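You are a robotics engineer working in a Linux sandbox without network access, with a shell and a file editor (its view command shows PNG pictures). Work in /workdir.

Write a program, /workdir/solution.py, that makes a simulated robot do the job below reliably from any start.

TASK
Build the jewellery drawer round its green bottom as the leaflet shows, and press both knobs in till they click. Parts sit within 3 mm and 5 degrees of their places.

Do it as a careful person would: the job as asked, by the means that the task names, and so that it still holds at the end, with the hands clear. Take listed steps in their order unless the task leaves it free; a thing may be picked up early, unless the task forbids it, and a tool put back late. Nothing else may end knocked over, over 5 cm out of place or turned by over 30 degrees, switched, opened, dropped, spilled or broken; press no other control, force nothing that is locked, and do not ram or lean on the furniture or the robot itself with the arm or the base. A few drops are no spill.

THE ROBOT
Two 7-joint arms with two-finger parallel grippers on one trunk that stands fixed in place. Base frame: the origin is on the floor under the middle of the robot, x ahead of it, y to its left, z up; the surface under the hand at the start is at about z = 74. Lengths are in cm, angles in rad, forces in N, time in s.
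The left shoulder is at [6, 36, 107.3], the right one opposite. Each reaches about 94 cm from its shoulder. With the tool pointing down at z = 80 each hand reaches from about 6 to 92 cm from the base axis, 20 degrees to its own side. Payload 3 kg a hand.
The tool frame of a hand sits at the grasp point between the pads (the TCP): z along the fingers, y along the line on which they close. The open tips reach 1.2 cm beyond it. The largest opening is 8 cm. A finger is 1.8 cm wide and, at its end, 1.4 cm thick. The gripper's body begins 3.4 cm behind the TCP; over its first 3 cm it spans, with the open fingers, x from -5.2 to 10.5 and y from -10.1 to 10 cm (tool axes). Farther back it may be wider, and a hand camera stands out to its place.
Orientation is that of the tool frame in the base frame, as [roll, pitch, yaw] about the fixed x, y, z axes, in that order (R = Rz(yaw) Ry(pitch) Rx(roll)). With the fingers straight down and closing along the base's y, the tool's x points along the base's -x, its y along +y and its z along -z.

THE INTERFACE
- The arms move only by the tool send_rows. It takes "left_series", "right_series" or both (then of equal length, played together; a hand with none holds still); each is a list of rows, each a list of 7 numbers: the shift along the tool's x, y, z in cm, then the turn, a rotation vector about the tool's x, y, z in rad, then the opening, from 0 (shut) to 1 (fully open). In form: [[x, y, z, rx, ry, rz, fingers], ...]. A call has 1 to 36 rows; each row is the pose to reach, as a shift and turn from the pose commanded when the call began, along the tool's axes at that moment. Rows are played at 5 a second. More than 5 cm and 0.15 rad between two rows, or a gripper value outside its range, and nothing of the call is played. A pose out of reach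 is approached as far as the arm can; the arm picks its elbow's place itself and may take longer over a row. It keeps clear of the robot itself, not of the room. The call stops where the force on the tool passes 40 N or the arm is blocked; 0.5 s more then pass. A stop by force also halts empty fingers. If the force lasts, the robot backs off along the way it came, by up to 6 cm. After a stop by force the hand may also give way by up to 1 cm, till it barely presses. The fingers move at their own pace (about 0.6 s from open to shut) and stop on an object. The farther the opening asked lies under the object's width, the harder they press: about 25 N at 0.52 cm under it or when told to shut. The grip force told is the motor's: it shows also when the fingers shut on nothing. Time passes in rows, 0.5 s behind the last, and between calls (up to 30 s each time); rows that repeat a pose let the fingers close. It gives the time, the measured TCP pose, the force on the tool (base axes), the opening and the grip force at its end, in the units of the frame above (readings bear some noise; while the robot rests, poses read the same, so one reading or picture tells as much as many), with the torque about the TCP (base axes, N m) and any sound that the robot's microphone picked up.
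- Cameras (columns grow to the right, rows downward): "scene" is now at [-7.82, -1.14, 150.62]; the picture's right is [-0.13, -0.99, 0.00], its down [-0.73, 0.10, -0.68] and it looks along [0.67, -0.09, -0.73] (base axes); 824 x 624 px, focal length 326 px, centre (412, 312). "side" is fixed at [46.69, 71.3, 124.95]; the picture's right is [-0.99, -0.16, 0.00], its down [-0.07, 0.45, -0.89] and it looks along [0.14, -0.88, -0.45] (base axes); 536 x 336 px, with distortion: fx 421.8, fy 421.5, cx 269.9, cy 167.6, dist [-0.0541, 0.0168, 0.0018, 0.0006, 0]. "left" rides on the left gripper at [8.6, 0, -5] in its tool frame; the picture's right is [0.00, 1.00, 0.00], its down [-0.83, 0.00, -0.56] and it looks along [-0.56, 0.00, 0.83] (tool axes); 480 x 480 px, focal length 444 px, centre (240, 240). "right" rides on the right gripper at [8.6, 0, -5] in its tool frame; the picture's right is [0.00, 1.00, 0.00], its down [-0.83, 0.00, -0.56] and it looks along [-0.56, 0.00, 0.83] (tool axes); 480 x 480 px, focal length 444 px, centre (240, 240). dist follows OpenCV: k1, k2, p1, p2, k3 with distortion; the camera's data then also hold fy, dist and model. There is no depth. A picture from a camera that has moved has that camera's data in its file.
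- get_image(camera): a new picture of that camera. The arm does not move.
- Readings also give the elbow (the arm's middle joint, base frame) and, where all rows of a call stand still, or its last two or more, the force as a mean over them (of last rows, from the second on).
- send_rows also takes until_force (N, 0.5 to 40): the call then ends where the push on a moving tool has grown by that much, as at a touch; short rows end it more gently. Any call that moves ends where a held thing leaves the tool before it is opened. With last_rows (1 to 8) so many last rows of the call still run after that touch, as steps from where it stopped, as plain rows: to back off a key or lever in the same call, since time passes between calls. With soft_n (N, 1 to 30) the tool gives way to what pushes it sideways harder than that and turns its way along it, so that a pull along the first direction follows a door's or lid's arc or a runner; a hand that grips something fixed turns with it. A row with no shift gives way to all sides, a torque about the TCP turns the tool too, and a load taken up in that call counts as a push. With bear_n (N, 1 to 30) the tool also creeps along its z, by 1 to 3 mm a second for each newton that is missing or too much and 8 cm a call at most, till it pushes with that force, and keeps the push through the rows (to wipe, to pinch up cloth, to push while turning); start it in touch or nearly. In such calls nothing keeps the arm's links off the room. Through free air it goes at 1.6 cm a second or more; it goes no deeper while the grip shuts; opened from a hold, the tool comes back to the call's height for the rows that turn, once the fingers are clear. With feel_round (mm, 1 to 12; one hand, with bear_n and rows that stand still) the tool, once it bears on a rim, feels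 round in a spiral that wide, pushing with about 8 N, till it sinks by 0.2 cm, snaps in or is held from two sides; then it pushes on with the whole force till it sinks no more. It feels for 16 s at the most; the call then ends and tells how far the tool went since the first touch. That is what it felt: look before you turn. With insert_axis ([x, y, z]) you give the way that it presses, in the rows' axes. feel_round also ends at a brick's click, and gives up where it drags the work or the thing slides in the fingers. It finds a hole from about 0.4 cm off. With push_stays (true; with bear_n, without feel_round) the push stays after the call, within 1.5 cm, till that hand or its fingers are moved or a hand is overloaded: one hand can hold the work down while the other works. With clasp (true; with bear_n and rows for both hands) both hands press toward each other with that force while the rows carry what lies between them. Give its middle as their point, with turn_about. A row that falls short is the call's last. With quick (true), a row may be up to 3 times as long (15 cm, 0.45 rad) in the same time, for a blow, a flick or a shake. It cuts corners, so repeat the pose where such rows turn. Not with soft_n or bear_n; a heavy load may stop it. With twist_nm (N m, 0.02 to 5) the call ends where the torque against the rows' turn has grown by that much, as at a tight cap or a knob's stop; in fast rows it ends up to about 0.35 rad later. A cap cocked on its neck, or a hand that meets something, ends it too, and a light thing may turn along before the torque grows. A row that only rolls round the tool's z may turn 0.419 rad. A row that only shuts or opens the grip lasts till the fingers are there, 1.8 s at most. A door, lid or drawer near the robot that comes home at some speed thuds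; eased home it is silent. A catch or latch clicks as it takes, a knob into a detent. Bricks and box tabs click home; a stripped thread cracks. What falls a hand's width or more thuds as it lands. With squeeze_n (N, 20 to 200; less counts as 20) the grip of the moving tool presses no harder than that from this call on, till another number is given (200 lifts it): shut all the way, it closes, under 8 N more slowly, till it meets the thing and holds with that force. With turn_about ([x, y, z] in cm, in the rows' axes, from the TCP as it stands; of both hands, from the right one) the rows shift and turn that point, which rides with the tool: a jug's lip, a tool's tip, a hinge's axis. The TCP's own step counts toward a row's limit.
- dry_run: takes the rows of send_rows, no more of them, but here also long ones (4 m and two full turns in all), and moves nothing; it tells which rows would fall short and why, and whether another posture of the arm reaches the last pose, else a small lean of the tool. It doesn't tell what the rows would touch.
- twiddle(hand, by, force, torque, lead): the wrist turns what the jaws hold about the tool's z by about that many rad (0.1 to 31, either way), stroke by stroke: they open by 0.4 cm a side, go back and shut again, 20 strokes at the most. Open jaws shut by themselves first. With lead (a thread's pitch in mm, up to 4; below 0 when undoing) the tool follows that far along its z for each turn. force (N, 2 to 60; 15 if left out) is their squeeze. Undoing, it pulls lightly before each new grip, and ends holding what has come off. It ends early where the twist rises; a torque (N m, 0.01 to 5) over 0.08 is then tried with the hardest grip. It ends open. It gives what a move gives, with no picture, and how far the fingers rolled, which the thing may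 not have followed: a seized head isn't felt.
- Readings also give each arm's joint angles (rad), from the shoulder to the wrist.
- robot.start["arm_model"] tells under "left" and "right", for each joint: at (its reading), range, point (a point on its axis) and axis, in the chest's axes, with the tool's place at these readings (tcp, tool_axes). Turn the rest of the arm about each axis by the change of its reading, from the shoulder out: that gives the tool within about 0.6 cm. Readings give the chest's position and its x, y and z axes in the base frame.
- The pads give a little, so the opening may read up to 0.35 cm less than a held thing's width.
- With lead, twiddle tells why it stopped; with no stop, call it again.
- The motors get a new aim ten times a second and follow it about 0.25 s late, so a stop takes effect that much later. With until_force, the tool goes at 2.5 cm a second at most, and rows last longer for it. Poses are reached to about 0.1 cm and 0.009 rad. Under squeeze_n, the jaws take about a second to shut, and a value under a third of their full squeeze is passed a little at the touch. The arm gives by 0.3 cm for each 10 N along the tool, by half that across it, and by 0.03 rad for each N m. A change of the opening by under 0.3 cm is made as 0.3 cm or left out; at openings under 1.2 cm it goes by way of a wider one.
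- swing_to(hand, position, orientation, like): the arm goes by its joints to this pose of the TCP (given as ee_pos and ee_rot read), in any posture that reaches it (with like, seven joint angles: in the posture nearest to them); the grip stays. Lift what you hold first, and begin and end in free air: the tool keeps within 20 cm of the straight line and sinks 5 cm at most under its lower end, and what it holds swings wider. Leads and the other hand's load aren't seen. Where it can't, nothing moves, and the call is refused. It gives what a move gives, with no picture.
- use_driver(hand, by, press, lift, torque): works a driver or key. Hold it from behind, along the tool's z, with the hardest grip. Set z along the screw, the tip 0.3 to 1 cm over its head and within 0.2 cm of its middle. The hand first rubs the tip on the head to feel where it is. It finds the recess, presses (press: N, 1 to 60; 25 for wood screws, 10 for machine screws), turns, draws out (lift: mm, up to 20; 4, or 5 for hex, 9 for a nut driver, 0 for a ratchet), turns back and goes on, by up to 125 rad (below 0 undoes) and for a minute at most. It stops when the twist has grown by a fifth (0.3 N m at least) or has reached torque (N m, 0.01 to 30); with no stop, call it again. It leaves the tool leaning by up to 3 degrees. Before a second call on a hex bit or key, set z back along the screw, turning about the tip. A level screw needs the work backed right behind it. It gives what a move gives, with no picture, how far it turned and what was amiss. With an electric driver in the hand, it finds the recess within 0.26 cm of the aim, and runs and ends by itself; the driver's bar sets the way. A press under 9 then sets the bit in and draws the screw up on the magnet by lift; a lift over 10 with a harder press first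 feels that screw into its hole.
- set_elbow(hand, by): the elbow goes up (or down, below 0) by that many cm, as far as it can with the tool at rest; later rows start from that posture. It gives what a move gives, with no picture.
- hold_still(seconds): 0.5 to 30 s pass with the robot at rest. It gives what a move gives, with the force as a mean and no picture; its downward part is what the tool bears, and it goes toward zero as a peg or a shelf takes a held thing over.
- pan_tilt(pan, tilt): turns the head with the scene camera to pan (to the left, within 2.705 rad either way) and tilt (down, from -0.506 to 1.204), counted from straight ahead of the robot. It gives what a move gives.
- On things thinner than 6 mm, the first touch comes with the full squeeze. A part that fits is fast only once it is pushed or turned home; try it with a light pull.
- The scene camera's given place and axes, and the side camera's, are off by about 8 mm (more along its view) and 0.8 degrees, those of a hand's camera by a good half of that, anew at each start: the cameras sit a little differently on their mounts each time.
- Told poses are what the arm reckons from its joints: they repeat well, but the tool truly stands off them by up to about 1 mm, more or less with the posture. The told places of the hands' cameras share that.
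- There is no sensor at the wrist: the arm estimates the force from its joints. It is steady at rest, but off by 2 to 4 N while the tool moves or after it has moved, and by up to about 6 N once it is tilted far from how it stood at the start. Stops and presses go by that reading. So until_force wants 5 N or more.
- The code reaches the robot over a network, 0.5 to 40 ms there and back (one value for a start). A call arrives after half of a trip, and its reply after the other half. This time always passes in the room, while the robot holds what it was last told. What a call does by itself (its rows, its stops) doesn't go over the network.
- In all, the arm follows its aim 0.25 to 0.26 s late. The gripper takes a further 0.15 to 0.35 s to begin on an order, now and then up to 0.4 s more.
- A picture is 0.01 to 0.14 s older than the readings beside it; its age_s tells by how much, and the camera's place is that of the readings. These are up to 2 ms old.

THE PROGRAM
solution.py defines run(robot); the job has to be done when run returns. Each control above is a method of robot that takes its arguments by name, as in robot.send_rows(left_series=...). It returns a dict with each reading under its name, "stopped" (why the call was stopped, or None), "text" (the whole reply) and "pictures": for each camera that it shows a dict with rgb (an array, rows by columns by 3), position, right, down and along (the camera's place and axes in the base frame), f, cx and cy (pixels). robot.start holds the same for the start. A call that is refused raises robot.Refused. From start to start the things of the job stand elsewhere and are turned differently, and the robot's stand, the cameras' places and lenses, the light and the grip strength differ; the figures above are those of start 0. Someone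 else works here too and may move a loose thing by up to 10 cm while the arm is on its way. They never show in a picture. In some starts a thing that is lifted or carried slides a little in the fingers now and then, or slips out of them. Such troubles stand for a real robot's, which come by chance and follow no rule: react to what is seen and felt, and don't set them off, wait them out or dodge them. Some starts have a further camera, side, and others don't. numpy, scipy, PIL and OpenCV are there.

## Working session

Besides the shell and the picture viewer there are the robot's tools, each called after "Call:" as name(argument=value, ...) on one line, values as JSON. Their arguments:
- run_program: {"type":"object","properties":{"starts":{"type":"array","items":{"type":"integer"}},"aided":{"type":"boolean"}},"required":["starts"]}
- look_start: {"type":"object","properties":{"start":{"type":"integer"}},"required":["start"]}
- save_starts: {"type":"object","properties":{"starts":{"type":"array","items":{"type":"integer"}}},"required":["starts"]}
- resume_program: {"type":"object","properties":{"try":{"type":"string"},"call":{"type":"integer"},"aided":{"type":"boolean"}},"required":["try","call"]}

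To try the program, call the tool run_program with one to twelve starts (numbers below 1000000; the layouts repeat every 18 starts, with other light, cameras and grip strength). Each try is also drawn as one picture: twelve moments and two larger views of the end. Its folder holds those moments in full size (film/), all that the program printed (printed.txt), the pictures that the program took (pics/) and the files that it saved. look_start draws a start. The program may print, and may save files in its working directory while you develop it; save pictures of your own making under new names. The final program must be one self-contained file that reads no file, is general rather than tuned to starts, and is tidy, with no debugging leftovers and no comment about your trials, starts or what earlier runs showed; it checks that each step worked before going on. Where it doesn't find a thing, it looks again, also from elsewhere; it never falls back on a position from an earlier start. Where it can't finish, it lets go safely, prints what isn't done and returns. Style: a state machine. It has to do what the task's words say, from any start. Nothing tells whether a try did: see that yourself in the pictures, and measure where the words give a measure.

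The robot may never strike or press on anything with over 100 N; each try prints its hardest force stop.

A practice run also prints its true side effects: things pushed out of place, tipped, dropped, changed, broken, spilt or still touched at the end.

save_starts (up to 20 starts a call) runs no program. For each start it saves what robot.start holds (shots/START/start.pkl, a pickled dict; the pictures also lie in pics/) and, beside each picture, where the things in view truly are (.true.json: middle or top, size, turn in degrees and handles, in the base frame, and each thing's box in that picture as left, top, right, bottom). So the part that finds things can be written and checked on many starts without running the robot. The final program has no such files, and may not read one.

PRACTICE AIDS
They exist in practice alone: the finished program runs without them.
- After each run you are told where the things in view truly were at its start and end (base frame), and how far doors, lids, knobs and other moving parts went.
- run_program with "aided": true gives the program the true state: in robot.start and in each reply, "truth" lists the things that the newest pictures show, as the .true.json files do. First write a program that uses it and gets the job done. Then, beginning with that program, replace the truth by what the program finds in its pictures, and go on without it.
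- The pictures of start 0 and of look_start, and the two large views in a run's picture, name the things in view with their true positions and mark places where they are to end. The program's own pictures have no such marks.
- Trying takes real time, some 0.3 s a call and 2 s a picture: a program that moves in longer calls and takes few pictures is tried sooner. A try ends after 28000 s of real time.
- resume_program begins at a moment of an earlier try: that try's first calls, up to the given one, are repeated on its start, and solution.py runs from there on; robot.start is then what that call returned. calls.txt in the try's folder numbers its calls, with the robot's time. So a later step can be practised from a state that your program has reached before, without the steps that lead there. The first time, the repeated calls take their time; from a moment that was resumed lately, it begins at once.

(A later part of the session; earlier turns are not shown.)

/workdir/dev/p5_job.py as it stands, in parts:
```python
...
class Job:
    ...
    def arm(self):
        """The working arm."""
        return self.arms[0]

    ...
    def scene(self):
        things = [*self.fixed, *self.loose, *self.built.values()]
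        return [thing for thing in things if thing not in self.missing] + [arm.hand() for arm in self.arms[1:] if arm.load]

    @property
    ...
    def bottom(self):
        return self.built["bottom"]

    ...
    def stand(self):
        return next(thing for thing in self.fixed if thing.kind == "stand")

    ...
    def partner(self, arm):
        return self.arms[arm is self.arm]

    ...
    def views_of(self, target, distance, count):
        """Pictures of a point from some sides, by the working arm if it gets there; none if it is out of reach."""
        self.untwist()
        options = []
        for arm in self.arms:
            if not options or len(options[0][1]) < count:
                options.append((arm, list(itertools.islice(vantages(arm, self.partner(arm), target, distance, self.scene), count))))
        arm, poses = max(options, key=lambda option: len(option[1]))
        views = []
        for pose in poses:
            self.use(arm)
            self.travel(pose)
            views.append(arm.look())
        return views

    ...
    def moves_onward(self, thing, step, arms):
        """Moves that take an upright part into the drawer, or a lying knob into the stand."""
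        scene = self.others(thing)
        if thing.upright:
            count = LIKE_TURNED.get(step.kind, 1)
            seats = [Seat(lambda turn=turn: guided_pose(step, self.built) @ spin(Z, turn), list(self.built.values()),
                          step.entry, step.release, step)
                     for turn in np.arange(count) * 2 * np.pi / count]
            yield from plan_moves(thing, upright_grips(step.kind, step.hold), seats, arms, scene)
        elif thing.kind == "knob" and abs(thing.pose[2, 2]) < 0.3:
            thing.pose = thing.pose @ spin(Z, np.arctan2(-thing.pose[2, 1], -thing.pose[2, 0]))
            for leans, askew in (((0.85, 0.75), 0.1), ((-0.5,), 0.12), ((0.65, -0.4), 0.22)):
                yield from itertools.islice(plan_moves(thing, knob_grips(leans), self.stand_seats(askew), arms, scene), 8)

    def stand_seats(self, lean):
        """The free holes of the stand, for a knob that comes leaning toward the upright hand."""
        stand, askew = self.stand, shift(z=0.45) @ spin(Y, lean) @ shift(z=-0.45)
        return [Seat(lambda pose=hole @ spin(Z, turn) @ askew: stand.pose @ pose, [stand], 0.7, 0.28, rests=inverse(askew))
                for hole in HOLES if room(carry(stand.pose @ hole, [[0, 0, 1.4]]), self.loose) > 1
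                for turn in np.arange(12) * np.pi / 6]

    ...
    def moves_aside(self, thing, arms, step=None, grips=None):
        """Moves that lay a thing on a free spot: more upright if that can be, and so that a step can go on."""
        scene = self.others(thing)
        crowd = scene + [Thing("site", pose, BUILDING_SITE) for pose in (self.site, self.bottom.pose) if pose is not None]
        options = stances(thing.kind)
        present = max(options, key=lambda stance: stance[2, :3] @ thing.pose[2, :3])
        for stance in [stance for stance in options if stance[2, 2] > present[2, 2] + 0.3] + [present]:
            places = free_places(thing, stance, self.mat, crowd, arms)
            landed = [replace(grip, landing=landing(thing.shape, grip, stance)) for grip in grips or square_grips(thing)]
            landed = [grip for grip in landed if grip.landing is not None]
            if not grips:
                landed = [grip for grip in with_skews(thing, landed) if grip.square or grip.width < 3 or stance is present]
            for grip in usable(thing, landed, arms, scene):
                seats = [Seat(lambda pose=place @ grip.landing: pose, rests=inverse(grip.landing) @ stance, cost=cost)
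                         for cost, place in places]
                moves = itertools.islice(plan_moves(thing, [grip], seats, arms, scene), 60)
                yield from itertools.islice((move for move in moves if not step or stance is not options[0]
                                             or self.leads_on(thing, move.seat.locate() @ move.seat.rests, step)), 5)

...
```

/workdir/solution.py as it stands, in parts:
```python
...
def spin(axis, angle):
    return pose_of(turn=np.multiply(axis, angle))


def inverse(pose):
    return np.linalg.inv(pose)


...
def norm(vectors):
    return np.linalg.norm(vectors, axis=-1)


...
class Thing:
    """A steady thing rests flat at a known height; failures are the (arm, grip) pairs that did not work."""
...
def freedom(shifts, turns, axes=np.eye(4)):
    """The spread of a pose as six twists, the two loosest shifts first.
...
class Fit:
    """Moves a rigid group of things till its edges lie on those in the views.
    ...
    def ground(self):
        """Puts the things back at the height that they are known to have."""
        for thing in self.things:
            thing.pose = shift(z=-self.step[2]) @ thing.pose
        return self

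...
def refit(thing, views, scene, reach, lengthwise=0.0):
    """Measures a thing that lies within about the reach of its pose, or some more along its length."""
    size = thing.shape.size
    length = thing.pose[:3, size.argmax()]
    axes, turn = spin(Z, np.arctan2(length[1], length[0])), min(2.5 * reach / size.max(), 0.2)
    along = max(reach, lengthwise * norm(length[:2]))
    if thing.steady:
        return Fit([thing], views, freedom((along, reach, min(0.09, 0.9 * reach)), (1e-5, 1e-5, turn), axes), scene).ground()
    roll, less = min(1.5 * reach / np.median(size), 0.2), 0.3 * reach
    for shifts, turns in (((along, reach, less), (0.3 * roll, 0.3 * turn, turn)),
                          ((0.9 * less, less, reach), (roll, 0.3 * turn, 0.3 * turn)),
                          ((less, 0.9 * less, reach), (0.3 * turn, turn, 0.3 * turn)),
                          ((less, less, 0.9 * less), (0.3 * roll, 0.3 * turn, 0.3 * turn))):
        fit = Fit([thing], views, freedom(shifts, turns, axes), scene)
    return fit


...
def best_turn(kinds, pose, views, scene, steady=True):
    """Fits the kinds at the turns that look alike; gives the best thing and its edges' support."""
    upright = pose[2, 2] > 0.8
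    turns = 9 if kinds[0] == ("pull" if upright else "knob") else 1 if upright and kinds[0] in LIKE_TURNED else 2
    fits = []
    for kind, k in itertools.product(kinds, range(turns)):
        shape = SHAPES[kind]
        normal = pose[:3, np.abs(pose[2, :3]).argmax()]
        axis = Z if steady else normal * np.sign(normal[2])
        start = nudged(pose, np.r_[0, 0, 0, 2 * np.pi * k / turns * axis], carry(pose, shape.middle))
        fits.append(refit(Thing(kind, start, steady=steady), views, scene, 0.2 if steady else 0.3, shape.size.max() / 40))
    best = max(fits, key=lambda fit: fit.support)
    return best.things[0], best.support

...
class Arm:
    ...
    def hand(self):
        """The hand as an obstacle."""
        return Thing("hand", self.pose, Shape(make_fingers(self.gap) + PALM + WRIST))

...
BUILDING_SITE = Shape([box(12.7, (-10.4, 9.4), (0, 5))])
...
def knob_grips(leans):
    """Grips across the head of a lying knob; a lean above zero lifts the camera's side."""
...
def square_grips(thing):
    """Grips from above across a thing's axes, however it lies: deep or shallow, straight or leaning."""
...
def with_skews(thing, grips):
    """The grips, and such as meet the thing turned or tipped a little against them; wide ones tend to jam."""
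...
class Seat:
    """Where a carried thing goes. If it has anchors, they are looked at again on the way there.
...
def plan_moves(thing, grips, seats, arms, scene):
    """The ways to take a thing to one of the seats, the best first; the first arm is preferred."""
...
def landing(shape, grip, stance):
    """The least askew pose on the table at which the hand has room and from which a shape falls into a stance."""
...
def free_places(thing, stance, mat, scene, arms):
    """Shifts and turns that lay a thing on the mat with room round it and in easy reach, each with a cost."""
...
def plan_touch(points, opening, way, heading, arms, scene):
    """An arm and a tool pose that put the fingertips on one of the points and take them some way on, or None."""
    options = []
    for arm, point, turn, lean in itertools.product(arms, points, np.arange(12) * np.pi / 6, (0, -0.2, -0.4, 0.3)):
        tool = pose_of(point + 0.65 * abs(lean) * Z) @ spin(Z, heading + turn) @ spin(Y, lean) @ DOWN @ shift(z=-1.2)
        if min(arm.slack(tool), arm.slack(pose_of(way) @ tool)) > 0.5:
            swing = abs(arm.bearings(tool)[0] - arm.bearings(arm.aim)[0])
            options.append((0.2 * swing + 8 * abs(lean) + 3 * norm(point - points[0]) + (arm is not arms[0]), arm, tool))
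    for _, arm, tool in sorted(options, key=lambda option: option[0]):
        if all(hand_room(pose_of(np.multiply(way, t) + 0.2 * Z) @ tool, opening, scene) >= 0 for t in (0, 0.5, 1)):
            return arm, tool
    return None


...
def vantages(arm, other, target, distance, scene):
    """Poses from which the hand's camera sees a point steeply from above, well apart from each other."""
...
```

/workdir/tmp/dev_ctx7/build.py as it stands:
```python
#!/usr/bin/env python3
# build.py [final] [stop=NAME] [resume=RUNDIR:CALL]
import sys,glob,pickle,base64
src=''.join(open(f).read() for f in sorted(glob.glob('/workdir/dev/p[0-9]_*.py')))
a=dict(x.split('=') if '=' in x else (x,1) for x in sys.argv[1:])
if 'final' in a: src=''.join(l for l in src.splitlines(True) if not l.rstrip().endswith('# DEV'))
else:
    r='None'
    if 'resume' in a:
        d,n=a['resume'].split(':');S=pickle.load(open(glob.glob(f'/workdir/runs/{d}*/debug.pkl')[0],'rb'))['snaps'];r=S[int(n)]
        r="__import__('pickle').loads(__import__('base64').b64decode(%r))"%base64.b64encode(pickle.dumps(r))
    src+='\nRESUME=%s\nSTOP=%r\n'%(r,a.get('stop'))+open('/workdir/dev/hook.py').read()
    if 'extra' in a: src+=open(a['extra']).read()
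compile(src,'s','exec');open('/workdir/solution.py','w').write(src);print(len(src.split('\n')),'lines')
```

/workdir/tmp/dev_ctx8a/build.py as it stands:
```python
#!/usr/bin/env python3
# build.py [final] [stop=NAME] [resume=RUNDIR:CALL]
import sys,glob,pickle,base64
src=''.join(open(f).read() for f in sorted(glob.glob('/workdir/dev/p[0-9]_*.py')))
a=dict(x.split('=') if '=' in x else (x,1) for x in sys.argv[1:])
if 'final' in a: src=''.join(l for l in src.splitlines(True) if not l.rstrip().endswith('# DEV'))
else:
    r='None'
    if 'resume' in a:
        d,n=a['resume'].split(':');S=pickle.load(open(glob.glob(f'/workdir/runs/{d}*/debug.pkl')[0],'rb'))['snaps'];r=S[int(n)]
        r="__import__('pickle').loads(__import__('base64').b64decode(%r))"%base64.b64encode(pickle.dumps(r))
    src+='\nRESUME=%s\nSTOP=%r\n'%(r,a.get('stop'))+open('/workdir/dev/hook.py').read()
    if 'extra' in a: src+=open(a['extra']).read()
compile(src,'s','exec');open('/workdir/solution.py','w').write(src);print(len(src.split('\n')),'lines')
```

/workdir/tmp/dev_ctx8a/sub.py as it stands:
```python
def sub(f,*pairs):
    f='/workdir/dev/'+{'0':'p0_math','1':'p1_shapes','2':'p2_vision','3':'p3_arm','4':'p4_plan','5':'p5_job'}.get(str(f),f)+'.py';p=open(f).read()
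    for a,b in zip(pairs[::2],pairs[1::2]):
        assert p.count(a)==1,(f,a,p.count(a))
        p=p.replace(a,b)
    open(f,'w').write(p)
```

```bash
cd /workdir && cat > tmp/e.py <<'EOF'
import sys; sys.path.insert(0,'/workdir/dev')
from sub import sub
sub(2,'''        return Fit([thing], views, freedom((along, reach, min(0.09, 0.9 * reach)), (1e-5, 1e-5, turn), axes), scene).ground()
''','''        spread = freedom((along, reach, min(0.09, 0.9 * reach)), (1e-5, 1e-5, turn), axes)
        return Fit([thing], views, spread, scene).ground()
''','''        fits.append(refit(Thing(kind, start, steady=steady), views, scene, 0.2 if steady else 0.3, shape.size.max() / 40))
''','''        thing = Thing(kind, start, steady=steady)
        fits.append(refit(thing, views, scene, 0.2 if steady else 0.3, shape.size.max() / 40))
''')
sub(4,'''            options.append((0.2 * swing + 8 * abs(lean) + 3 * norm(point - points[0]) + (arm is not arms[0]), arm, tool))
''','''            cost = 0.2 * swing + 8 * abs(lean) + 3 * norm(point - points[0]) + (arm is not arms[0])
            options.append((cost, arm, tool))
''')
sub(5,'''        return [thing for thing in things if thing not in self.missing] + [arm.hand() for arm in self.arms[1:] if arm.load]
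''','''        hands = [arm.hand() for arm in self.arms[1:] if arm.load]
        return [thing for thing in things if thing not in self.missing] + hands
''','''                options.append((arm, list(itertools.islice(vantages(arm, self.partner(arm), target, distance, self.scene), count))))
''','''                poses = vantages(arm, self.partner(arm), target, distance, self.scene)
                options.append((arm, list(itertools.islice(poses, count))))
''','''                yield from itertools.islice(plan_moves(thing, knob_grips(leans), self.stand_seats(askew), arms, scene), 8)
''','''                moves = plan_moves(thing, knob_grips(leans), self.stand_seats(askew), arms, scene)
                yield from itertools.islice(moves, 8)
''','''        return [Seat(lambda pose=hole @ spin(Z, turn) @ askew: stand.pose @ pose, [stand], 0.7, 0.28, rests=inverse(askew))
''','''        return [Seat(lambda pose=hole @ spin(Z, turn) @ askew: stand.pose @ pose, [stand], 0.7, 0.28,
                     rests=inverse(askew))
''','''        crowd = scene + [Thing("site", pose, BUILDING_SITE) for pose in (self.site, self.bottom.pose) if pose is not None]
''','''        sites = [Thing("site", pose, BUILDING_SITE) for pose in (self.site, self.bottom.pose) if pose is not None]
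''','''free_places(thing, stance, self.mat, crowd, arms)''','''free_places(thing, stance, self.mat, scene + sites, arms)''',
'''            landed = [replace(grip, landing=landing(thing.shape, grip, stance)) for grip in grips or square_grips(thing)]
''','''            landed = [replace(grip, landing=landing(thing.shape, grip, stance))
                      for grip in grips or square_grips(thing)]
''','''                landed = [grip for grip in with_skews(thing, landed) if grip.square or grip.width < 3 or stance is present]
''','''                landed = [grip for grip in with_skews(thing, landed)
                          if grip.square or grip.width < 3 or stance is present]
''')
EOF
python3 tmp/e.py; python3 dev/build.py; python3 -m pyflakes solution.py 2>/dev/null | head; sed -n 322,337p dev/p5_job.py
```

```text
2557 lines
            return State.SLIDE_BOTTOM
        if self.begin(itertools.chain(*[self.moves_aside(thing, self.arms) for thing in obstacles])):
            return State.PICK
        self.site, self.stuck = None, self.stuck + obstacles
        raise Trouble("the site cannot be cleared")

    def begin(self, moves):
        """Takes the first of the moves that its arm can make; tells whether there is one."""
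        for move in itertools.islice(untried_first(moves), 60):
            pick, place = move.grip.on(move.thing), move.seat.locate() @ move.grip.tool
            goals = [pick @ shift(z=-9), pick, shift(z=move.seat.entry + 5) @ place, shift(z=move.seat.release) @ place]
            if move.arm.reaches(self.partner(move.arm), *goals):
                self.move = move
                return True
        return False
```

Call:
run_program(starts=[69,71,72,73,74,75,76,77,78,79,80,81], aided=true)

```text
start 69: the program ran to its end; ended at 1430 s after 1119 calls; force stops 0; side effects: none; picture: runs/026_start69/film.png
truly, at the start (base frame, cm): lined drawer bottom middle [65.8, -10.1, 74.2], turned -91.0 degrees; drawer face middle [53.9, -13.3, 76.5], turned -79.0 degrees; drawer end middle [46.2, -12.0, 76.8], turned -90.0 degrees; drawer side middle [68.3, 9.5, 76.8], turned -90.0 degrees; short divider middle [68.3, 18.0, 75.6], turned -90.0 degrees; drawer side middle [68.3, 5.0, 76.8], turned -90.0 degrees; short divider middle [68.3, 13.8, 75.6], turned -90.0 degrees; long divider middle [55.8, 12.5, 75.6], turned -90.0 degrees; ring roll middle [40.9, -16.7, 75.4], turned 94.0 degrees; ring roll middle [67.5, -27.6, 75.4], turned 133.0 degrees; ring roll middle [90.3, -44.8, 75.4], turned 151.0 degrees; watch pillow middle [80.6, -41.1, 75.8], turned 32.0 degrees; small cover middle [44.7, -30.6, 74.5], turned -19.0 degrees; drawer pull middle [50.6, 1.0, 76.1], turned 156.0 degrees; small cover middle [48.5, -41.1, 74.5], turned -63.0 degrees; drawer pull middle [45.7, -24.0, 76.1], turned 109.0 degrees
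truly, at the end (base frame, cm): lined drawer bottom middle [66.3, -10.3, 74.2], turned -91.0 degrees; drawer face middle [59.6, -10.2, 76.5], turned -91.0 degrees; drawer end middle [72.8, -10.4, 76.5], turned -91.0 degrees; drawer side middle [67.3, -0.5, 76.5], turned -91.0 degrees; short divider middle [66.3, -13.5, 75.7], turned -91.0 degrees; drawer side middle [66.9, -20.1, 76.5], turned -91.0 degrees; short divider middle [66.5, -7.1, 75.7], turned -91.0 degrees; long divider middle [66.4, -10.3, 75.7], turned -91.0 degrees; ring roll middle [63.4, -3.8, 75.9], turned 89.0 degrees; ring roll middle [65.2, -3.9, 75.9], turned 89.0 degrees; ring roll middle [61.5, -3.8, 75.9], turned 89.0 degrees; watch pillow middle [63.1, -16.6, 76.3], turned -91.0 degrees; small cover middle [63.3, -10.3, 76.9], turned -91.0 degrees; drawer pull middle [58.4, -4.4, 76.9], turned -91.0 degrees; small cover middle [69.6, -10.3, 76.9], turned -92.0 degrees; drawer pull middle [58.2, -16.0, 76.9], turned -91.0 degrees
[1119 t1430] The drawer is built and both knobs have clicked.

start 71: the program ran to its end; ended at 1109 s after 866 calls; force stops 1, the hardest at 40 N; side effects: none; picture: runs/026_start71/film.png
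truly, at the start (base frame, cm): lined drawer bottom middle [68.2, 4.7, 74.2], turned 101.0 degrees; drawer face middle [52.2, 2.2, 76.5], turned -94.0 degrees; drawer end middle [46.2, 3.0, 76.8], turned -90.0 degrees; drawer side middle [68.3, 24.5, 76.8], turned -90.0 degrees; short divider middle [68.3, 33.0, 75.6], turned -90.0 degrees; drawer side middle [68.3, 20.0, 76.8], turned -90.0 degrees; short divider middle [68.3, 28.8, 75.6], turned -90.0 degrees; long divider middle [55.8, 27.5, 75.6], turned -90.0 degrees; ring roll middle [72.9, -32.3, 75.4], turned 14.0 degrees; ring roll middle [81.1, -26.9, 75.4], turned -72.0 degrees; ring roll middle [72.1, -14.7, 75.4], turned -155.0 degrees; watch pillow middle [70.0, -24.8, 75.8], turned -154.0 degrees; small cover middle [60.2, -15.6, 74.5], turned 28.0 degrees; drawer pull middle [46.7, 36.3, 76.1], turned 141.0 degrees; small cover middle [48.7, -15.7, 74.5], turned 73.0 degrees; drawer pull middle [43.2, 1.5, 76.1], turned -91.0 degrees
truly, at the end (base frame, cm): lined drawer bottom middle [65.8, 3.3, 74.2], turned 100.0 degrees; drawer face middle [59.2, 2.2, 76.5], turned -80.0 degrees; drawer end middle [72.2, 4.3, 76.5], turned -80.0 degrees; drawer side middle [64.9, 13.1, 76.5], turned -80.0 degrees; short divider middle [66.4, 0.1, 75.7], turned -81.0 degrees; drawer side middle [68.2, -6.3, 76.5], turned -81.0 degrees; short divider middle [65.4, 6.5, 75.7], turned -81.0 degrees; long divider middle [65.9, 3.3, 75.7], turned -80.0 degrees; ring roll middle [59.9, 8.8, 75.9], turned 99.0 degrees; ring roll middle [61.7, 9.1, 75.9], turned -80.0 degrees; ring roll middle [63.6, 9.4, 75.9], turned -81.0 degrees; watch pillow middle [63.8, -3.5, 76.3], turned -80.0 degrees; small cover middle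 [62.7, 2.8, 76.9], turned 99.0 degrees; drawer pull middle [58.8, -3.8, 76.9], turned -80.0 degrees; small cover middle [68.9, 3.8, 76.9], turned 99.0 degrees; drawer pull middle [56.9, 7.7, 76.9], turned -80.0 degrees
[866 t1109] The drawer is built and both knobs have clicked.

start 72: the program ran to its end; ended at 1134 s after 866 calls; force stops 0; side effects: none; picture: runs/026_start72/film.png
truly, at the start (base frame, cm): lined drawer bottom middle [72.3, -22.4, 74.2], turned -21.0 degrees; drawer face middle [56.3, -11.4, 76.5], turned -96.0 degrees; drawer end middle [51.2, -12.0, 76.8], turned -90.0 degrees; drawer side middle [73.3, 9.5, 76.8], turned -90.0 degrees; short divider middle [73.3, 18.0, 75.6], turned -90.0 degrees; drawer side middle [73.3, 5.0, 76.8], turned -90.0 degrees; short divider middle [73.3, 13.8, 75.6], turned -90.0 degrees; long divider middle [60.8, 12.5, 75.6], turned -90.0 degrees; ring roll middle [49.5, -43.6, 75.4], turned 164.0 degrees; ring roll middle [57.0, -47.5, 75.4], turned -169.0 degrees; ring roll middle [73.6, -40.6, 75.4], turned -83.0 degrees; watch pillow middle [93.5, -38.8, 75.8], turned 7.0 degrees; small cover middle [52.1, -29.6, 74.5], turned -135.0 degrees; drawer pull middle [46.8, -4.2, 76.1], turned -120.0 degrees; small cover middle [57.3, -41.0, 74.5], turned -90.0 degrees; drawer pull middle [49.6, 3.9, 76.1], turned 64.0 degrees
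truly, at the end (base frame, cm): lined drawer bottom middle [65.5, -11.5, 74.2], turned -85.0 degrees; drawer face middle [58.8, -11.9, 76.5], turned -85.0 degrees; drawer end middle [71.9, -11.0, 76.5], turned -85.0 degrees; drawer side middle [65.4, -1.6, 76.5], turned -85.0 degrees; short divider middle [65.8, -14.6, 75.7], turned -86.0 degrees; drawer side middle [67.0, -21.2, 76.5], turned -86.0 degrees; short divider middle [65.3, -8.3, 75.7], turned -86.0 degrees; long divider middle [65.5, -11.5, 75.7], turned -85.0 degrees; ring roll middle [62.0, -5.3, 75.9], turned -86.0 degrees; ring roll middle [60.1, -5.5, 75.9], turned -86.0 degrees; ring roll middle [63.8, -5.2, 75.9], turned -86.0 degrees; watch pillow middle [62.9, -18.1, 76.3], turned 94.0 degrees; small cover middle [62.4, -11.7, 76.9], turned -86.0 degrees; drawer pull middle [57.0, -6.3, 76.9], turned -85.0 degrees; small cover middle [68.7, -11.2, 76.9], turned -85.0 degrees; drawer pull middle [57.9, -17.8, 76.9], turned -85.0 degrees
[866 t1134] The drawer is built and both knobs have clicked.

start 73: the program ran to its end; ended at 1075 s after 826 calls; force stops 0; side effects: none; picture: runs/026_start73/film.png
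truly, at the start (base frame, cm): lined drawer bottom middle [66.5, 5.4, 74.2], turned -92.0 degrees; drawer face middle [56.8, 4.8, 76.5], turned -91.0 degrees; drawer end middle [46.2, 8.0, 76.8], turned -90.0 degrees; drawer side middle [68.3, 29.5, 76.8], turned -90.0 degrees; short divider middle [68.3, 38.0, 75.6], turned -90.0 degrees; drawer side middle [68.3, 25.0, 76.8], turned -90.0 degrees; short divider middle [68.3, 33.8, 75.6], turned -90.0 degrees; long divider middle [55.8, 32.5, 75.6], turned -90.0 degrees; ring roll middle [45.0, -23.2, 75.4], turned -21.0 degrees; ring roll middle [75.1, -28.3, 75.4], turned -154.0 degrees; ring roll middle [48.9, -28.4, 75.4], turned 4.0 degrees; watch pillow middle [71.4, -21.5, 75.8], turned -86.0 degrees; small cover middle [49.6, -15.4, 74.5], turned 0.0 degrees; drawer pull middle [43.8, 39.8, 76.1], turned 144.0 degrees; small cover middle [69.7, -11.6, 74.5], turned -70.0 degrees; drawer pull middle [63.4, 19.2, 76.1], turned -154.0 degrees
truly, at the end (base frame, cm): lined drawer bottom middle [65.1, 2.9, 74.2], turned -91.0 degrees; drawer face middle [58.4, 3.0, 76.5], turned -91.0 degrees; drawer end middle [71.5, 2.8, 76.5], turned -91.0 degrees; drawer side middle [66.0, 12.7, 76.5], turned -91.0 degrees; short divider middle [65.1, -0.4, 75.7], turned -91.0 degrees; drawer side middle [65.7, -7.0, 76.5], turned -91.0 degrees; short divider middle [65.2, 6.1, 75.7], turned -91.0 degrees; long divider middle [65.1, 2.9, 75.7], turned -91.0 degrees; ring roll middle [62.2, 9.3, 75.9], turned 89.0 degrees; ring roll middle [64.0, 9.3, 75.9], turned -91.0 degrees; ring roll middle [60.3, 9.4, 75.9], turned 89.0 degrees; watch pillow middle [61.9, -3.6, 76.3], turned -91.0 degrees; small cover middle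 [62.0, 2.9, 76.9], turned -91.0 degrees; drawer pull middle [57.0, -2.8, 76.9], turned -91.0 degrees; small cover middle [68.3, 2.8, 76.9], turned 89.0 degrees; drawer pull middle [57.1, 8.8, 76.9], turned -91.0 degrees
[826 t1075] The drawer is built and both knobs have clicked.

start 74: the program ran to its end; ended at 1257 s after 983 calls; force stops 0; side effects: none; picture: runs/026_start74/film.png
truly, at the start (base frame, cm): lined drawer bottom middle [76.5, -1.7, 74.2], turned -92.0 degrees; drawer face middle [60.9, 0.2, 76.5], turned -87.0 degrees; drawer end middle [56.2, -2.0, 76.8], turned -90.0 degrees; drawer side middle [78.3, 19.5, 76.8], turned -90.0 degrees; short divider middle [78.3, 28.0, 75.6], turned -90.0 degrees; drawer side middle [78.3, 15.0, 76.8], turned -90.0 degrees; short divider middle [78.3, 23.8, 75.6], turned -90.0 degrees; long divider middle [65.8, 22.5, 75.6], turned -90.0 degrees; ring roll middle [83.7, -16.6, 75.4], turned 81.0 degrees; ring roll middle [55.5, -22.8, 75.4], turned -129.0 degrees; ring roll middle [65.9, -15.5, 75.4], turned 70.0 degrees; watch pillow middle [86.4, -35.9, 75.8], turned -13.0 degrees; small cover middle [65.6, -25.6, 74.5], turned -165.0 degrees; drawer pull middle [56.3, 13.3, 76.1], turned -166.0 degrees; small cover middle [77.3, -39.5, 74.5], turned 12.0 degrees; drawer pull middle [53.0, -14.2, 76.1], turned 3.0 degrees
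truly, at the end (base frame, cm): lined drawer bottom middle [69.8, -1.1, 74.2], turned -92.0 degrees; drawer face middle [63.2, -0.8, 76.5], turned -92.0 degrees; drawer end middle [76.3, -1.3, 76.5], turned -92.0 degrees; drawer side middle [71.0, 8.7, 76.5], turned -92.0 degrees; short divider middle [69.8, -4.3, 75.7], turned -92.0 degrees; drawer side middle [70.2, -10.9, 76.5], turned -92.0 degrees; short divider middle [70.1, 2.2, 75.7], turned -92.0 degrees; long divider middle [69.9, -1.0, 75.7], turned -92.0 degrees; ring roll middle [67.1, 5.5, 75.9], turned 88.0 degrees; ring roll middle [65.3, 5.6, 75.9], turned -92.0 degrees; ring roll middle [69.0, 5.4, 75.9], turned 88.0 degrees; watch pillow middle [66.5, -7.4, 76.3], turned 87.0 degrees; small cover middle [73.1, -1.1, 76.9], turned -92.0 degrees; drawer pull middle [62.0, 5.0, 76.9], turned -92.0 degrees; small cover middle [66.8, -0.9, 76.9], turned 88.0 degrees; drawer pull middle [61.6, -6.5, 76.9], turned -92.0 degrees
[983 t1257] The drawer is built and both knobs have clicked.

start 75: the program ran to its end; ended at 1139 s after 878 calls; force stops 0; side effects: none; picture: runs/026_start75/film.png
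truly, at the start (base frame, cm): lined drawer bottom middle [68.6, -4.5, 74.2], turned -86.0 degrees; drawer face middle [52.4, -5.5, 76.5], turned -88.0 degrees; drawer end middle [46.2, -7.0, 76.8], turned -90.0 degrees; drawer side middle [68.3, 14.5, 76.8], turned -90.0 degrees; short divider middle [68.3, 23.0, 75.6], turned -90.0 degrees; drawer side middle [68.3, 10.0, 76.8], turned -90.0 degrees; short divider middle [68.3, 18.8, 75.6], turned -90.0 degrees; long divider middle [55.8, 17.5, 75.6], turned -90.0 degrees; ring roll middle [69.8, -24.6, 75.4], turned 39.0 degrees; ring roll middle [71.9, -37.9, 75.4], turned -56.0 degrees; ring roll middle [68.5, -31.3, 75.4], turned -21.0 degrees; watch pillow middle [54.7, -39.2, 75.8], turned 51.0 degrees; small cover middle [51.9, -25.2, 74.5], turned -18.0 degrees; drawer pull middle [51.2, 16.0, 76.1], turned 120.0 degrees; small cover middle [45.5, -37.1, 74.5], turned -100.0 degrees; drawer pull middle [50.0, 11.2, 76.1], turned -20.0 degrees
truly, at the end (base frame, cm): lined drawer bottom middle [66.9, -4.1, 74.2], turned -85.0 degrees; drawer face middle [60.3, -4.7, 76.5], turned -85.0 degrees; drawer end middle [73.4, -3.5, 76.5], turned -85.0 degrees; drawer side middle [66.8, 5.7, 76.5], turned -85.0 degrees; short divider middle [67.3, -7.3, 75.7], turned -85.0 degrees; drawer side middle [68.6, -13.9, 76.5], turned -85.0 degrees; short divider middle [66.8, -0.9, 75.7], turned -85.0 degrees; long divider middle [67.0, -4.1, 75.7], turned -85.0 degrees; ring roll middle [65.2, 2.2, 75.9], turned 95.0 degrees; ring roll middle [61.4, 1.8, 75.9], turned -85.0 degrees; ring roll middle [63.4, 2.0, 75.9], turned 95.0 degrees; watch pillow middle [64.4, -10.8, 76.3], turned 95.0 degrees; small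 cover middle [63.8, -4.3, 76.9], turned -85.0 degrees; drawer pull middle [59.4, -10.6, 76.9], turned -85.0 degrees; small cover middle [70.1, -3.8, 76.9], turned -85.0 degrees; drawer pull middle [58.4, 1.0, 76.9], turned -85.0 degrees
[878 t1139] The drawer is built and both knobs have clicked.

start 76: the program ran to its end; ended at 1032 s after 808 calls; force stops 0; side effects: none; picture: runs/026_start76/film.png
truly, at the start (base frame, cm): lined drawer bottom middle [63.1, 5.0, 74.2], turned 91.0 degrees; drawer face middle [46.1, 13.1, 76.5], turned -91.0 degrees; drawer end middle [41.2, 3.0, 76.8], turned -90.0 degrees; drawer side middle [63.3, 24.5, 76.8], turned -90.0 degrees; short divider middle [63.3, 33.0, 75.6], turned -90.0 degrees; drawer side middle [63.3, 20.0, 76.8], turned -90.0 degrees; short divider middle [63.3, 28.8, 75.6], turned -90.0 degrees; long divider middle [50.8, 27.5, 75.6], turned -90.0 degrees; ring roll middle [55.7, -13.9, 75.4], turned 16.0 degrees; ring roll middle [47.9, -7.1, 75.4], turned 25.0 degrees; ring roll middle [76.0, -24.9, 75.4], turned 27.0 degrees; watch pillow middle [64.9, -32.6, 75.8], turned -132.0 degrees; small cover middle [46.3, -17.0, 74.5], turned -76.0 degrees; drawer pull middle [53.3, 30.4, 76.1], turned 4.0 degrees; small cover middle [66.6, -18.4, 74.5], turned 138.0 degrees; drawer pull middle [52.2, -1.9, 76.1], turned 90.0 degrees
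truly, at the end (base frame, cm): lined drawer bottom middle [61.2, 4.7, 74.2], turned 88.0 degrees; drawer face middle [54.6, 4.9, 76.5], turned -92.0 degrees; drawer end middle [67.8, 4.5, 76.5], turned -92.0 degrees; drawer side middle [62.4, 14.4, 76.5], turned -92.0 degrees; short divider middle [61.2, 1.5, 75.7], turned -92.0 degrees; drawer side middle [61.7, -5.2, 76.5], turned -92.0 degrees; short divider middle [61.5, 7.9, 75.7], turned -92.0 degrees; long divider middle [61.4, 4.7, 75.7], turned -92.0 degrees; ring roll middle [58.4, 11.2, 75.9], turned 88.0 degrees; ring roll middle [60.2, 11.2, 75.9], turned 88.0 degrees; ring roll middle [56.6, 11.3, 75.9], turned 88.0 degrees; watch pillow middle [57.9, -1.6, 76.3], turned -92.0 degrees; small cover middle [64.5, 4.6, 76.9], turned -92.0 degrees; drawer pull middle [53.4, 10.7, 76.9], turned -92.0 degrees; small cover middle [58.3, 4.8, 76.9], turned 88.0 degrees; drawer pull middle [53.0, -0.8, 76.9], turned -92.0 degrees
[808 t1032] The drawer is built and both knobs have clicked.

start 77: the program ran to its end; ended at 1184 s after 920 calls; force stops 0; side effects: none; picture: runs/026_start77/film.png
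truly, at the start (base frame, cm): lined drawer bottom middle [62.8, 1.0, 74.2], turned -93.0 degrees; drawer face middle [46.7, 6.0, 76.5], turned -84.0 degrees; drawer end middle [41.2, 3.0, 76.8], turned -90.0 degrees; drawer side middle [63.3, 24.5, 76.8], turned -90.0 degrees; short divider middle [63.3, 33.0, 75.6], turned -90.0 degrees; drawer side middle [63.3, 20.0, 76.8], turned -90.0 degrees; short divider middle [63.3, 28.8, 75.6], turned -90.0 degrees; long divider middle [50.8, 27.5, 75.6], turned -90.0 degrees; ring roll middle [41.8, -17.0, 75.4], turned 124.0 degrees; ring roll middle [63.2, -18.1, 75.4], turned -94.0 degrees; ring roll middle [71.0, -20.8, 75.4], turned -1.0 degrees; watch pillow middle [65.1, -34.1, 75.8], turned -21.0 degrees; small cover middle [52.4, -16.2, 74.5], turned 113.0 degrees; drawer pull middle [44.9, 23.5, 76.1], turned -129.0 degrees; small cover middle [40.4, -27.3, 74.5], turned 92.0 degrees; drawer pull middle [67.7, 15.0, 76.1], turned 33.0 degrees
truly, at the end (base frame, cm): lined drawer bottom middle [56.2, 4.0, 74.2], turned -94.0 degrees; drawer face middle [49.5, 4.5, 76.5], turned -94.0 degrees; drawer end middle [62.6, 3.7, 76.5], turned -94.0 degrees; drawer side middle [57.6, 13.8, 76.5], turned -93.0 degrees; short divider middle [56.1, 0.9, 75.7], turned -93.0 degrees; drawer side middle [56.3, -5.8, 76.5], turned -94.0 degrees; short divider middle [56.5, 7.3, 75.7], turned -93.0 degrees; long divider middle [56.3, 4.1, 75.7], turned -94.0 degrees; ring roll middle [53.5, 10.7, 75.9], turned 86.0 degrees; ring roll middle [55.4, 10.6, 75.9], turned -93.0 degrees; ring roll middle [51.7, 10.8, 75.9], turned 86.0 degrees; watch pillow middle [52.8, -2.2, 76.3], turned 86.0 degrees; small cover middle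 [53.1, 4.3, 76.9], turned 87.0 degrees; drawer pull middle [47.8, -1.3, 76.9], turned -94.0 degrees; small cover middle [59.4, 4.0, 76.9], turned 87.0 degrees; drawer pull middle [48.5, 10.3, 76.9], turned -93.0 degrees
[920 t1184] The drawer is built and both knobs have clicked.

start 78: the program ran to its end; ended at 1502 s after 1221 calls; force stops 0; side effects: none; picture: runs/026_start78/film.png
truly, at the start (base frame, cm): lined drawer bottom middle [67.0, -8.2, 74.2], turned -80.0 degrees; drawer face middle [56.0, -2.0, 76.5], turned -93.0 degrees; drawer end middle [51.2, -7.0, 76.8], turned -90.0 degrees; drawer side middle [73.3, 14.5, 76.8], turned -90.0 degrees; short divider middle [73.3, 23.0, 75.6], turned -90.0 degrees; drawer side middle [73.3, 10.0, 76.8], turned -90.0 degrees; short divider middle [73.3, 18.8, 75.6], turned -90.0 degrees; long divider middle [60.8, 17.5, 75.6], turned -90.0 degrees; ring roll middle [68.7, -26.9, 75.4], turned -147.0 degrees; ring roll middle [59.5, -32.9, 75.4], turned -18.0 degrees; ring roll middle [58.5, -25.7, 75.4], turned -90.0 degrees; watch pillow middle [89.3, -40.4, 75.8], turned 77.0 degrees; small cover middle [69.6, -43.2, 74.5], turned -58.0 degrees; drawer pull middle [47.1, 9.7, 76.1], turned 104.0 degrees; small cover middle [52.0, -42.4, 74.5], turned -63.0 degrees; drawer pull middle [79.9, 3.8, 76.1], turned 123.0 degrees
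truly, at the end (base frame, cm): lined drawer bottom middle [64.1, -5.6, 74.2], turned -89.0 degrees; drawer face middle [57.4, -5.8, 76.5], turned -89.0 degrees; drawer end middle [70.6, -5.4, 76.5], turned -89.0 degrees; drawer side middle [64.6, 4.3, 76.5], turned -88.0 degrees; short divider middle [64.3, -8.8, 75.7], turned -88.0 degrees; drawer side middle [65.1, -15.4, 76.5], turned -89.0 degrees; short divider middle [64.1, -2.4, 75.7], turned -88.0 degrees; long divider middle [64.2, -5.6, 75.7], turned -89.0 degrees; ring roll middle [61.0, 0.7, 75.9], turned -89.0 degrees; ring roll middle [59.0, 0.7, 75.9], turned -88.0 degrees; ring roll middle [62.8, 0.8, 75.9], turned -89.0 degrees; watch pillow middle [61.1, -12.2, 76.3], turned 91.0 degrees; small cover middle [67.3, -5.5, 76.9], turned -89.0 degrees; drawer pull middle [47.1, 9.7, 76.1], turned 104.0 degrees; small cover middle [61.0, -5.7, 76.9], turned -89.0 degrees; drawer pull middle [79.9, 3.8, 76.1], turned 123.0 degrees
[1221 t1502] Not done: back knob, left pull, right pull

start 79: the program ran to its end; ended at 1063 s after 830 calls; force stops 0; side effects: none; picture: runs/026_start79/film.png
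truly, at the start (base frame, cm): lined drawer bottom middle [64.7, -10.7, 74.2], turned -84.0 degrees; drawer face middle [47.6, -12.0, 76.5], turned -90.0 degrees; drawer end middle [41.2, -12.0, 76.8], turned -90.0 degrees; drawer side middle [63.3, 9.5, 76.8], turned -90.0 degrees; short divider middle [63.3, 18.0, 75.6], turned -90.0 degrees; drawer side middle [63.3, 5.0, 76.8], turned -90.0 degrees; short divider middle [63.3, 13.8, 75.6], turned -90.0 degrees; long divider middle [50.8, 12.5, 75.6], turned -90.0 degrees; ring roll middle [52.8, -1.7, 75.4], turned -126.0 degrees; ring roll middle [63.3, -31.8, 75.4], turned -106.0 degrees; ring roll middle [58.4, -25.8, 75.4], turned -4.0 degrees; watch pillow middle [84.5, -33.4, 75.8], turned 160.0 degrees; small cover middle [44.1, -35.1, 74.5], turned -166.0 degrees; drawer pull middle [76.7, 21.0, 76.1], turned -50.0 degrees; small cover middle [44.9, -45.1, 74.5], turned 21.0 degrees; drawer pull middle [62.9, 24.2, 76.1], turned 175.0 degrees
truly, at the end (base frame, cm): lined drawer bottom middle [61.1, -9.7, 74.2], turned -93.0 degrees; drawer face middle [54.4, -9.4, 76.5], turned -93.0 degrees; drawer end middle [67.6, -10.0, 76.5], turned -93.0 degrees; drawer side middle [62.3, 0.1, 76.5], turned -93.0 degrees; short divider middle [61.0, -12.8, 75.7], turned -93.0 degrees; drawer side middle [61.4, -19.5, 76.5], turned -93.0 degrees; short divider middle [61.3, -6.5, 75.7], turned -93.0 degrees; long divider middle [61.2, -9.6, 75.7], turned -93.0 degrees; ring roll middle [56.5, -3.0, 75.9], turned -93.0 degrees; ring roll middle [58.3, -3.1, 75.9], turned -93.0 degrees; ring roll middle [60.1, -3.2, 75.9], turned 87.0 degrees; watch pillow middle [57.7, -16.0, 76.3], turned 87.0 degrees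; small cover middle [58.1, -9.5, 76.9], turned -93.0 degrees; drawer pull middle [52.8, -15.1, 76.9], turned -93.0 degrees; small cover middle [64.3, -9.8, 76.9], turned 87.0 degrees; drawer pull middle [53.3, -3.5, 76.9], turned -93.0 degrees
[830 t1063] The drawer is built and both knobs have clicked.

start 80: the program ran to its end; ended at 1265 s after 965 calls; force stops 0; side effects: none; picture: runs/026_start80/film.png
truly, at the start (base frame, cm): lined drawer bottom middle [72.0, -1.2, 74.2], turned -114.0 degrees; drawer face middle [59.3, -3.3, 76.5], turned -90.0 degrees; drawer end middle [51.2, -2.0, 76.8], turned -90.0 degrees; drawer side middle [73.3, 19.5, 76.8], turned -90.0 degrees; short divider middle [73.3, 28.0, 75.6], turned -90.0 degrees; drawer side middle [73.3, 15.0, 76.8], turned -90.0 degrees; short divider middle [73.3, 23.8, 75.6], turned -90.0 degrees; long divider middle [60.8, 22.5, 75.6], turned -90.0 degrees; ring roll middle [70.0, -17.4, 75.4], turned -127.0 degrees; ring roll middle [77.3, -19.9, 75.4], turned 154.0 degrees; ring roll middle [76.5, -31.9, 75.4], turned 62.0 degrees; watch pillow middle [86.9, -33.4, 75.8], turned -129.0 degrees; small cover middle [54.3, -24.1, 74.5], turned -133.0 degrees; drawer pull middle [57.3, 14.8, 76.1], turned -53.0 degrees; small cover middle [55.4, -33.7, 74.5], turned 87.0 degrees; drawer pull middle [49.9, 11.7, 76.1], turned -129.0 degrees
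truly, at the end (base frame, cm): lined drawer bottom middle [67.4, -1.4, 74.2], turned -92.0 degrees; drawer face middle [60.8, -1.1, 76.5], turned -92.0 degrees; drawer end middle [73.9, -1.5, 76.5], turned -92.0 degrees; drawer side middle [68.6, 8.5, 76.5], turned -92.0 degrees; short divider middle [67.4, -4.5, 75.7], turned -92.0 degrees; drawer side middle [67.8, -11.2, 76.5], turned -92.0 degrees; short divider middle [67.7, 1.9, 75.7], turned -92.0 degrees; long divider middle [67.5, -1.3, 75.7], turned -92.0 degrees; ring roll middle [66.5, 5.1, 75.9], turned -92.0 degrees; ring roll middle [64.7, 5.2, 75.9], turned -92.0 degrees; ring roll middle [62.8, 5.3, 75.9], turned 88.0 degrees; watch pillow middle [64.2, -7.6, 76.3], turned -92.0 degrees; small cover middle [64.4, -1.2, 76.9], turned -92.0 degrees; drawer pull middle [59.6, 4.7, 76.9], turned -92.0 degrees; small cover middle [70.6, -1.3, 76.9], turned 88.0 degrees; drawer pull middle [59.2, -6.9, 76.9], turned -92.0 degrees
[965 t1265] The drawer is built and both knobs have clicked.

start 81: the program ran to its end; ended at 1027 s after 801 calls; force stops 0; side effects: none; picture: runs/026_start81/film.png
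truly, at the start (base frame, cm): lined drawer bottom middle [55.0, -12.6, 74.2], turned -97.0 degrees; drawer face middle [42.6, -8.4, 76.5], turned -87.0 degrees; drawer end middle [36.2, -12.0, 76.8], turned -90.0 degrees; drawer side middle [58.3, 9.5, 76.8], turned -90.0 degrees; short divider middle [58.3, 18.0, 75.6], turned -90.0 degrees; drawer side middle [58.3, 5.0, 76.8], turned -90.0 degrees; short divider middle [58.3, 13.8, 75.6], turned -90.0 degrees; long divider middle [45.8, 12.5, 75.6], turned -90.0 degrees; ring roll middle [41.1, -48.9, 75.4], turned 80.0 degrees; ring roll middle [41.1, -27.6, 75.4], turned -56.0 degrees; ring roll middle [57.3, -34.2, 75.4], turned -145.0 degrees; watch pillow middle [73.1, -37.2, 75.8], turned 163.0 degrees; small cover middle [34.9, -36.3, 74.5], turned 83.0 degrees; drawer pull middle [52.2, 23.2, 76.1], turned -111.0 degrees; small cover middle [43.5, -40.4, 74.5], turned -91.0 degrees; drawer pull middle [36.8, 11.0, 76.1], turned -125.0 degrees
truly, at the end (base frame, cm): lined drawer bottom middle [56.0, -12.9, 74.2], turned -98.0 degrees; drawer face middle [49.4, -11.9, 76.5], turned -98.0 degrees; drawer end middle [62.4, -13.6, 76.5], turned -98.0 degrees; drawer side middle [58.1, -3.2, 76.5], turned -97.0 degrees; short divider middle [55.6, -16.0, 75.7], turned -97.0 degrees; drawer side middle [55.4, -22.6, 76.5], turned -98.0 degrees; short divider middle [56.5, -9.6, 75.7], turned -97.0 degrees; long divider middle [56.1, -12.8, 75.7], turned -98.0 degrees; ring roll middle [52.0, -5.8, 75.9], turned 82.0 degrees; ring roll middle [55.7, -6.3, 75.9], turned -98.0 degrees; ring roll middle [53.9, -6.0, 75.9], turned -98.0 degrees; watch pillow middle [52.0, -18.8, 76.3], turned 82.0 degrees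; small cover middle [59.2, -13.1, 76.9], turned 82.0 degrees; drawer pull middle [47.3, -17.5, 76.9], turned -98.0 degrees; small cover middle [52.9, -12.3, 76.9], turned -98.0 degrees; drawer pull middle [48.8, -6.0, 76.9], turned -98.0 degrees
[801 t1027] The drawer is built and both knobs have clicked.
```

```bash
cd /workdir && export OMP_NUM_THREADS=1 OPENBLAS_NUM_THREADS=1; python3 dev/score.py 026 | grep -v "FLAW\|calls\|is built\|front roll stands" | cut -c1-130; grep -h "40 N" runs/026_start71/log.txt | cut -c1-150
```

```text
026_start69 15 parts seen, worst 0.21 small cover tilt 2 yaw 1 snaps 2
    [758 t939] pick: the knob is not where it was
    [776 t957] found the knob at [ 64.1 -31.6  74.7]
    [813 t1009] pick: the knob is not where it was
    [908 t1138] found the knob at [ 58.4 -50.1  74.9]
    FLIP x 7
026_start71 15 parts seen, worst 0.17 short divider tilt 2 yaw 1 snaps 2
    [183 t255] the right side has moved 1.08 cm in the fingers
    [454 t572] pick: the roll is not in the fingers, which have shut to 0.0 cm
    [473 t591] found the roll at [ 79.1 -27.5  75.4]
    [644 t811] the knob is caught 0.50 cm over its seat
    [774 t989] set_down: the pull has slipped out of the fingers
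    [792 t1004] found the pull at [46.7 36.3 76.1]
026_start72 15 parts seen, worst 0.22 drawer pull tilt 2 yaw 1 snaps 2
    [129 t225] pick: the face is not where it was
    [147 t241] found the face at [ 55.4 -11.3  76.5]
    [727 t946] the knob has moved 0.27 cm in the fingers
    [731 t950] the knob is caught 0.91 cm over its seat
    [738 t957] the knob is caught 0.92 cm over its seat
    [769 t994] the knob is caught 0.40 cm over its seat
    FLIP x 1
026_start73 15 parts seen, worst 0.16 watch pillow tilt 2 yaw 0 snaps 2
    [169 t253] the left side has moved 0.32 cm in the fingers
    [171 t255] the left side has moved 0.23 cm in the fingers
    [648 t829] the knob has moved 0.22 cm in the fingers
    [736 t946] the pull is caught 3.97 cm over its seat
026_start74 15 parts seen, worst 0.26 ring roll tilt 2 yaw 1 snaps 2
    [46 t60] survey: a leaflet is not in sight
    [171 t248] the left side has moved 0.38 cm in the fingers
    [171 t248] the left side is caught 0.26 cm over its seat
    [267 t358] the end has moved 0.96 cm in the fingers
    [267 t358] the end is caught 3.31 cm over its seat
    [313 t409] the long divider has moved 0.21 cm in the fingers
    [403 t513] the short divider has moved 0.27 cm in the fingers
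    [403 t513] the short divider is caught 3.34 cm over its seat
    [600 t760] approach: the cover has slipped out of the fingers
    [619 t777] found the cover at [ 66.1 -25.4  74.5]
    [637 t801] approach: the cover has slipped out of the fingers
    [655 t816] found the cover at [ 66.2 -16.4  74.5]
026_start75 15 parts seen, worst 0.19 short divider tilt 2 yaw 0 snaps 2
    [182 t259] the right side has moved 0.61 cm in the fingers
    [423 t541] approach: the roll has slipped out of the fingers
    [442 t559] found the roll at [ 68.5 -31.2  75.4]
    [622 t788] align: the knob has slipped out of the fingers
    [663 t835] found the knob at [ 64.4 -44.   74.7]
    [810 t1034] the pull has moved 0.30 cm in the fingers
026_start76 15 parts seen, worst 0.21 long divider tilt 2 yaw 0 snaps 2
    [445 t538] the middle roll stands high
026_start77 15 parts seen, worst 0.24 small cover tilt 2 yaw 1 snaps 2
    [368 t455] the short divider has moved 0.48 cm in the fingers
    [688 t881] align: the knob has slipped out of the fingers
    [695 t888] search: the left arm did not get there: out of reach
    [718 t912] found the knob at [ 57.1 -23.5  75.5]
    [791 t1019] the knob is caught 0.52 cm over its seat
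    [802 t1028] the knob is caught 0.49 cm over its seat
    [844 t1081] the pull is caught 4.18 cm over its seat
    [850 t1086] the pull is caught 4.19 cm over its seat
    FLIP x 6
026_start78 15 parts seen, worst 24.20 drawer pull tilt 0 yaw 32 snaps 1
    [1221 t1502] Not done: back knob, left pull, right pull
026_start79 15 parts seen, worst 0.15 long divider tilt 2 yaw 0 snaps 2
    [51 t99] pick: the roll is not where it was
    [70 t116] found the roll at [52.1 -4.8 75.4]
026_start80 15 parts seen, worst 0.23 small cover tilt 2 yaw 0 snaps 2
    [241 t332] the end has moved 0.20 cm in the fingers
    [241 t332] the end is caught 3.93 cm over its seat
    [251 t342] the end has moved 0.97 cm in the fingers
    [251 t342] the end is caught 3.36 cm over its seat
    [265 t356] the end has moved 0.67 cm in the fingers
    [265 t356] the end is caught 3.28 cm over its seat
    [279 t370] the end is caught 3.78 cm over its seat
    [293 t383] the end has moved 0.60 cm in the fingers
    [293 t383] the end is caught 3.26 cm over its seat
    [303 t393] the end has moved 0.92 cm in the fingers
    [303 t393] the end is caught 4.34 cm over its seat
    [304 t395] back_out: the end does not go in
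    [325 t420] the left side sits askew
    [666 t864] pick: the cover is not free for the fingers
    [685 t884] found the cover at [ 61.7 -19.7  74.5]
026_start81 15 parts seen, worst 0.27 small cover tilt 2 yaw 1 snaps 2
    [180 t243] the right side has moved 0.57 cm in the fingers
    [499 t619] pick: the cover is not free for the fingers
    [520 t644] found the cover at [ 43.2 -34.2  74.5]
    [574 t716] the cover has moved 0.18 cm in the fingers
    FLIP x 3
  #845 t1076 r n6 until=7 p[58.77 -3.45 80.46] F[ 0.  1. -0.] gap1.91 stopped in row 3: the force on the tool passed its limit at 40 N (the readings a
```

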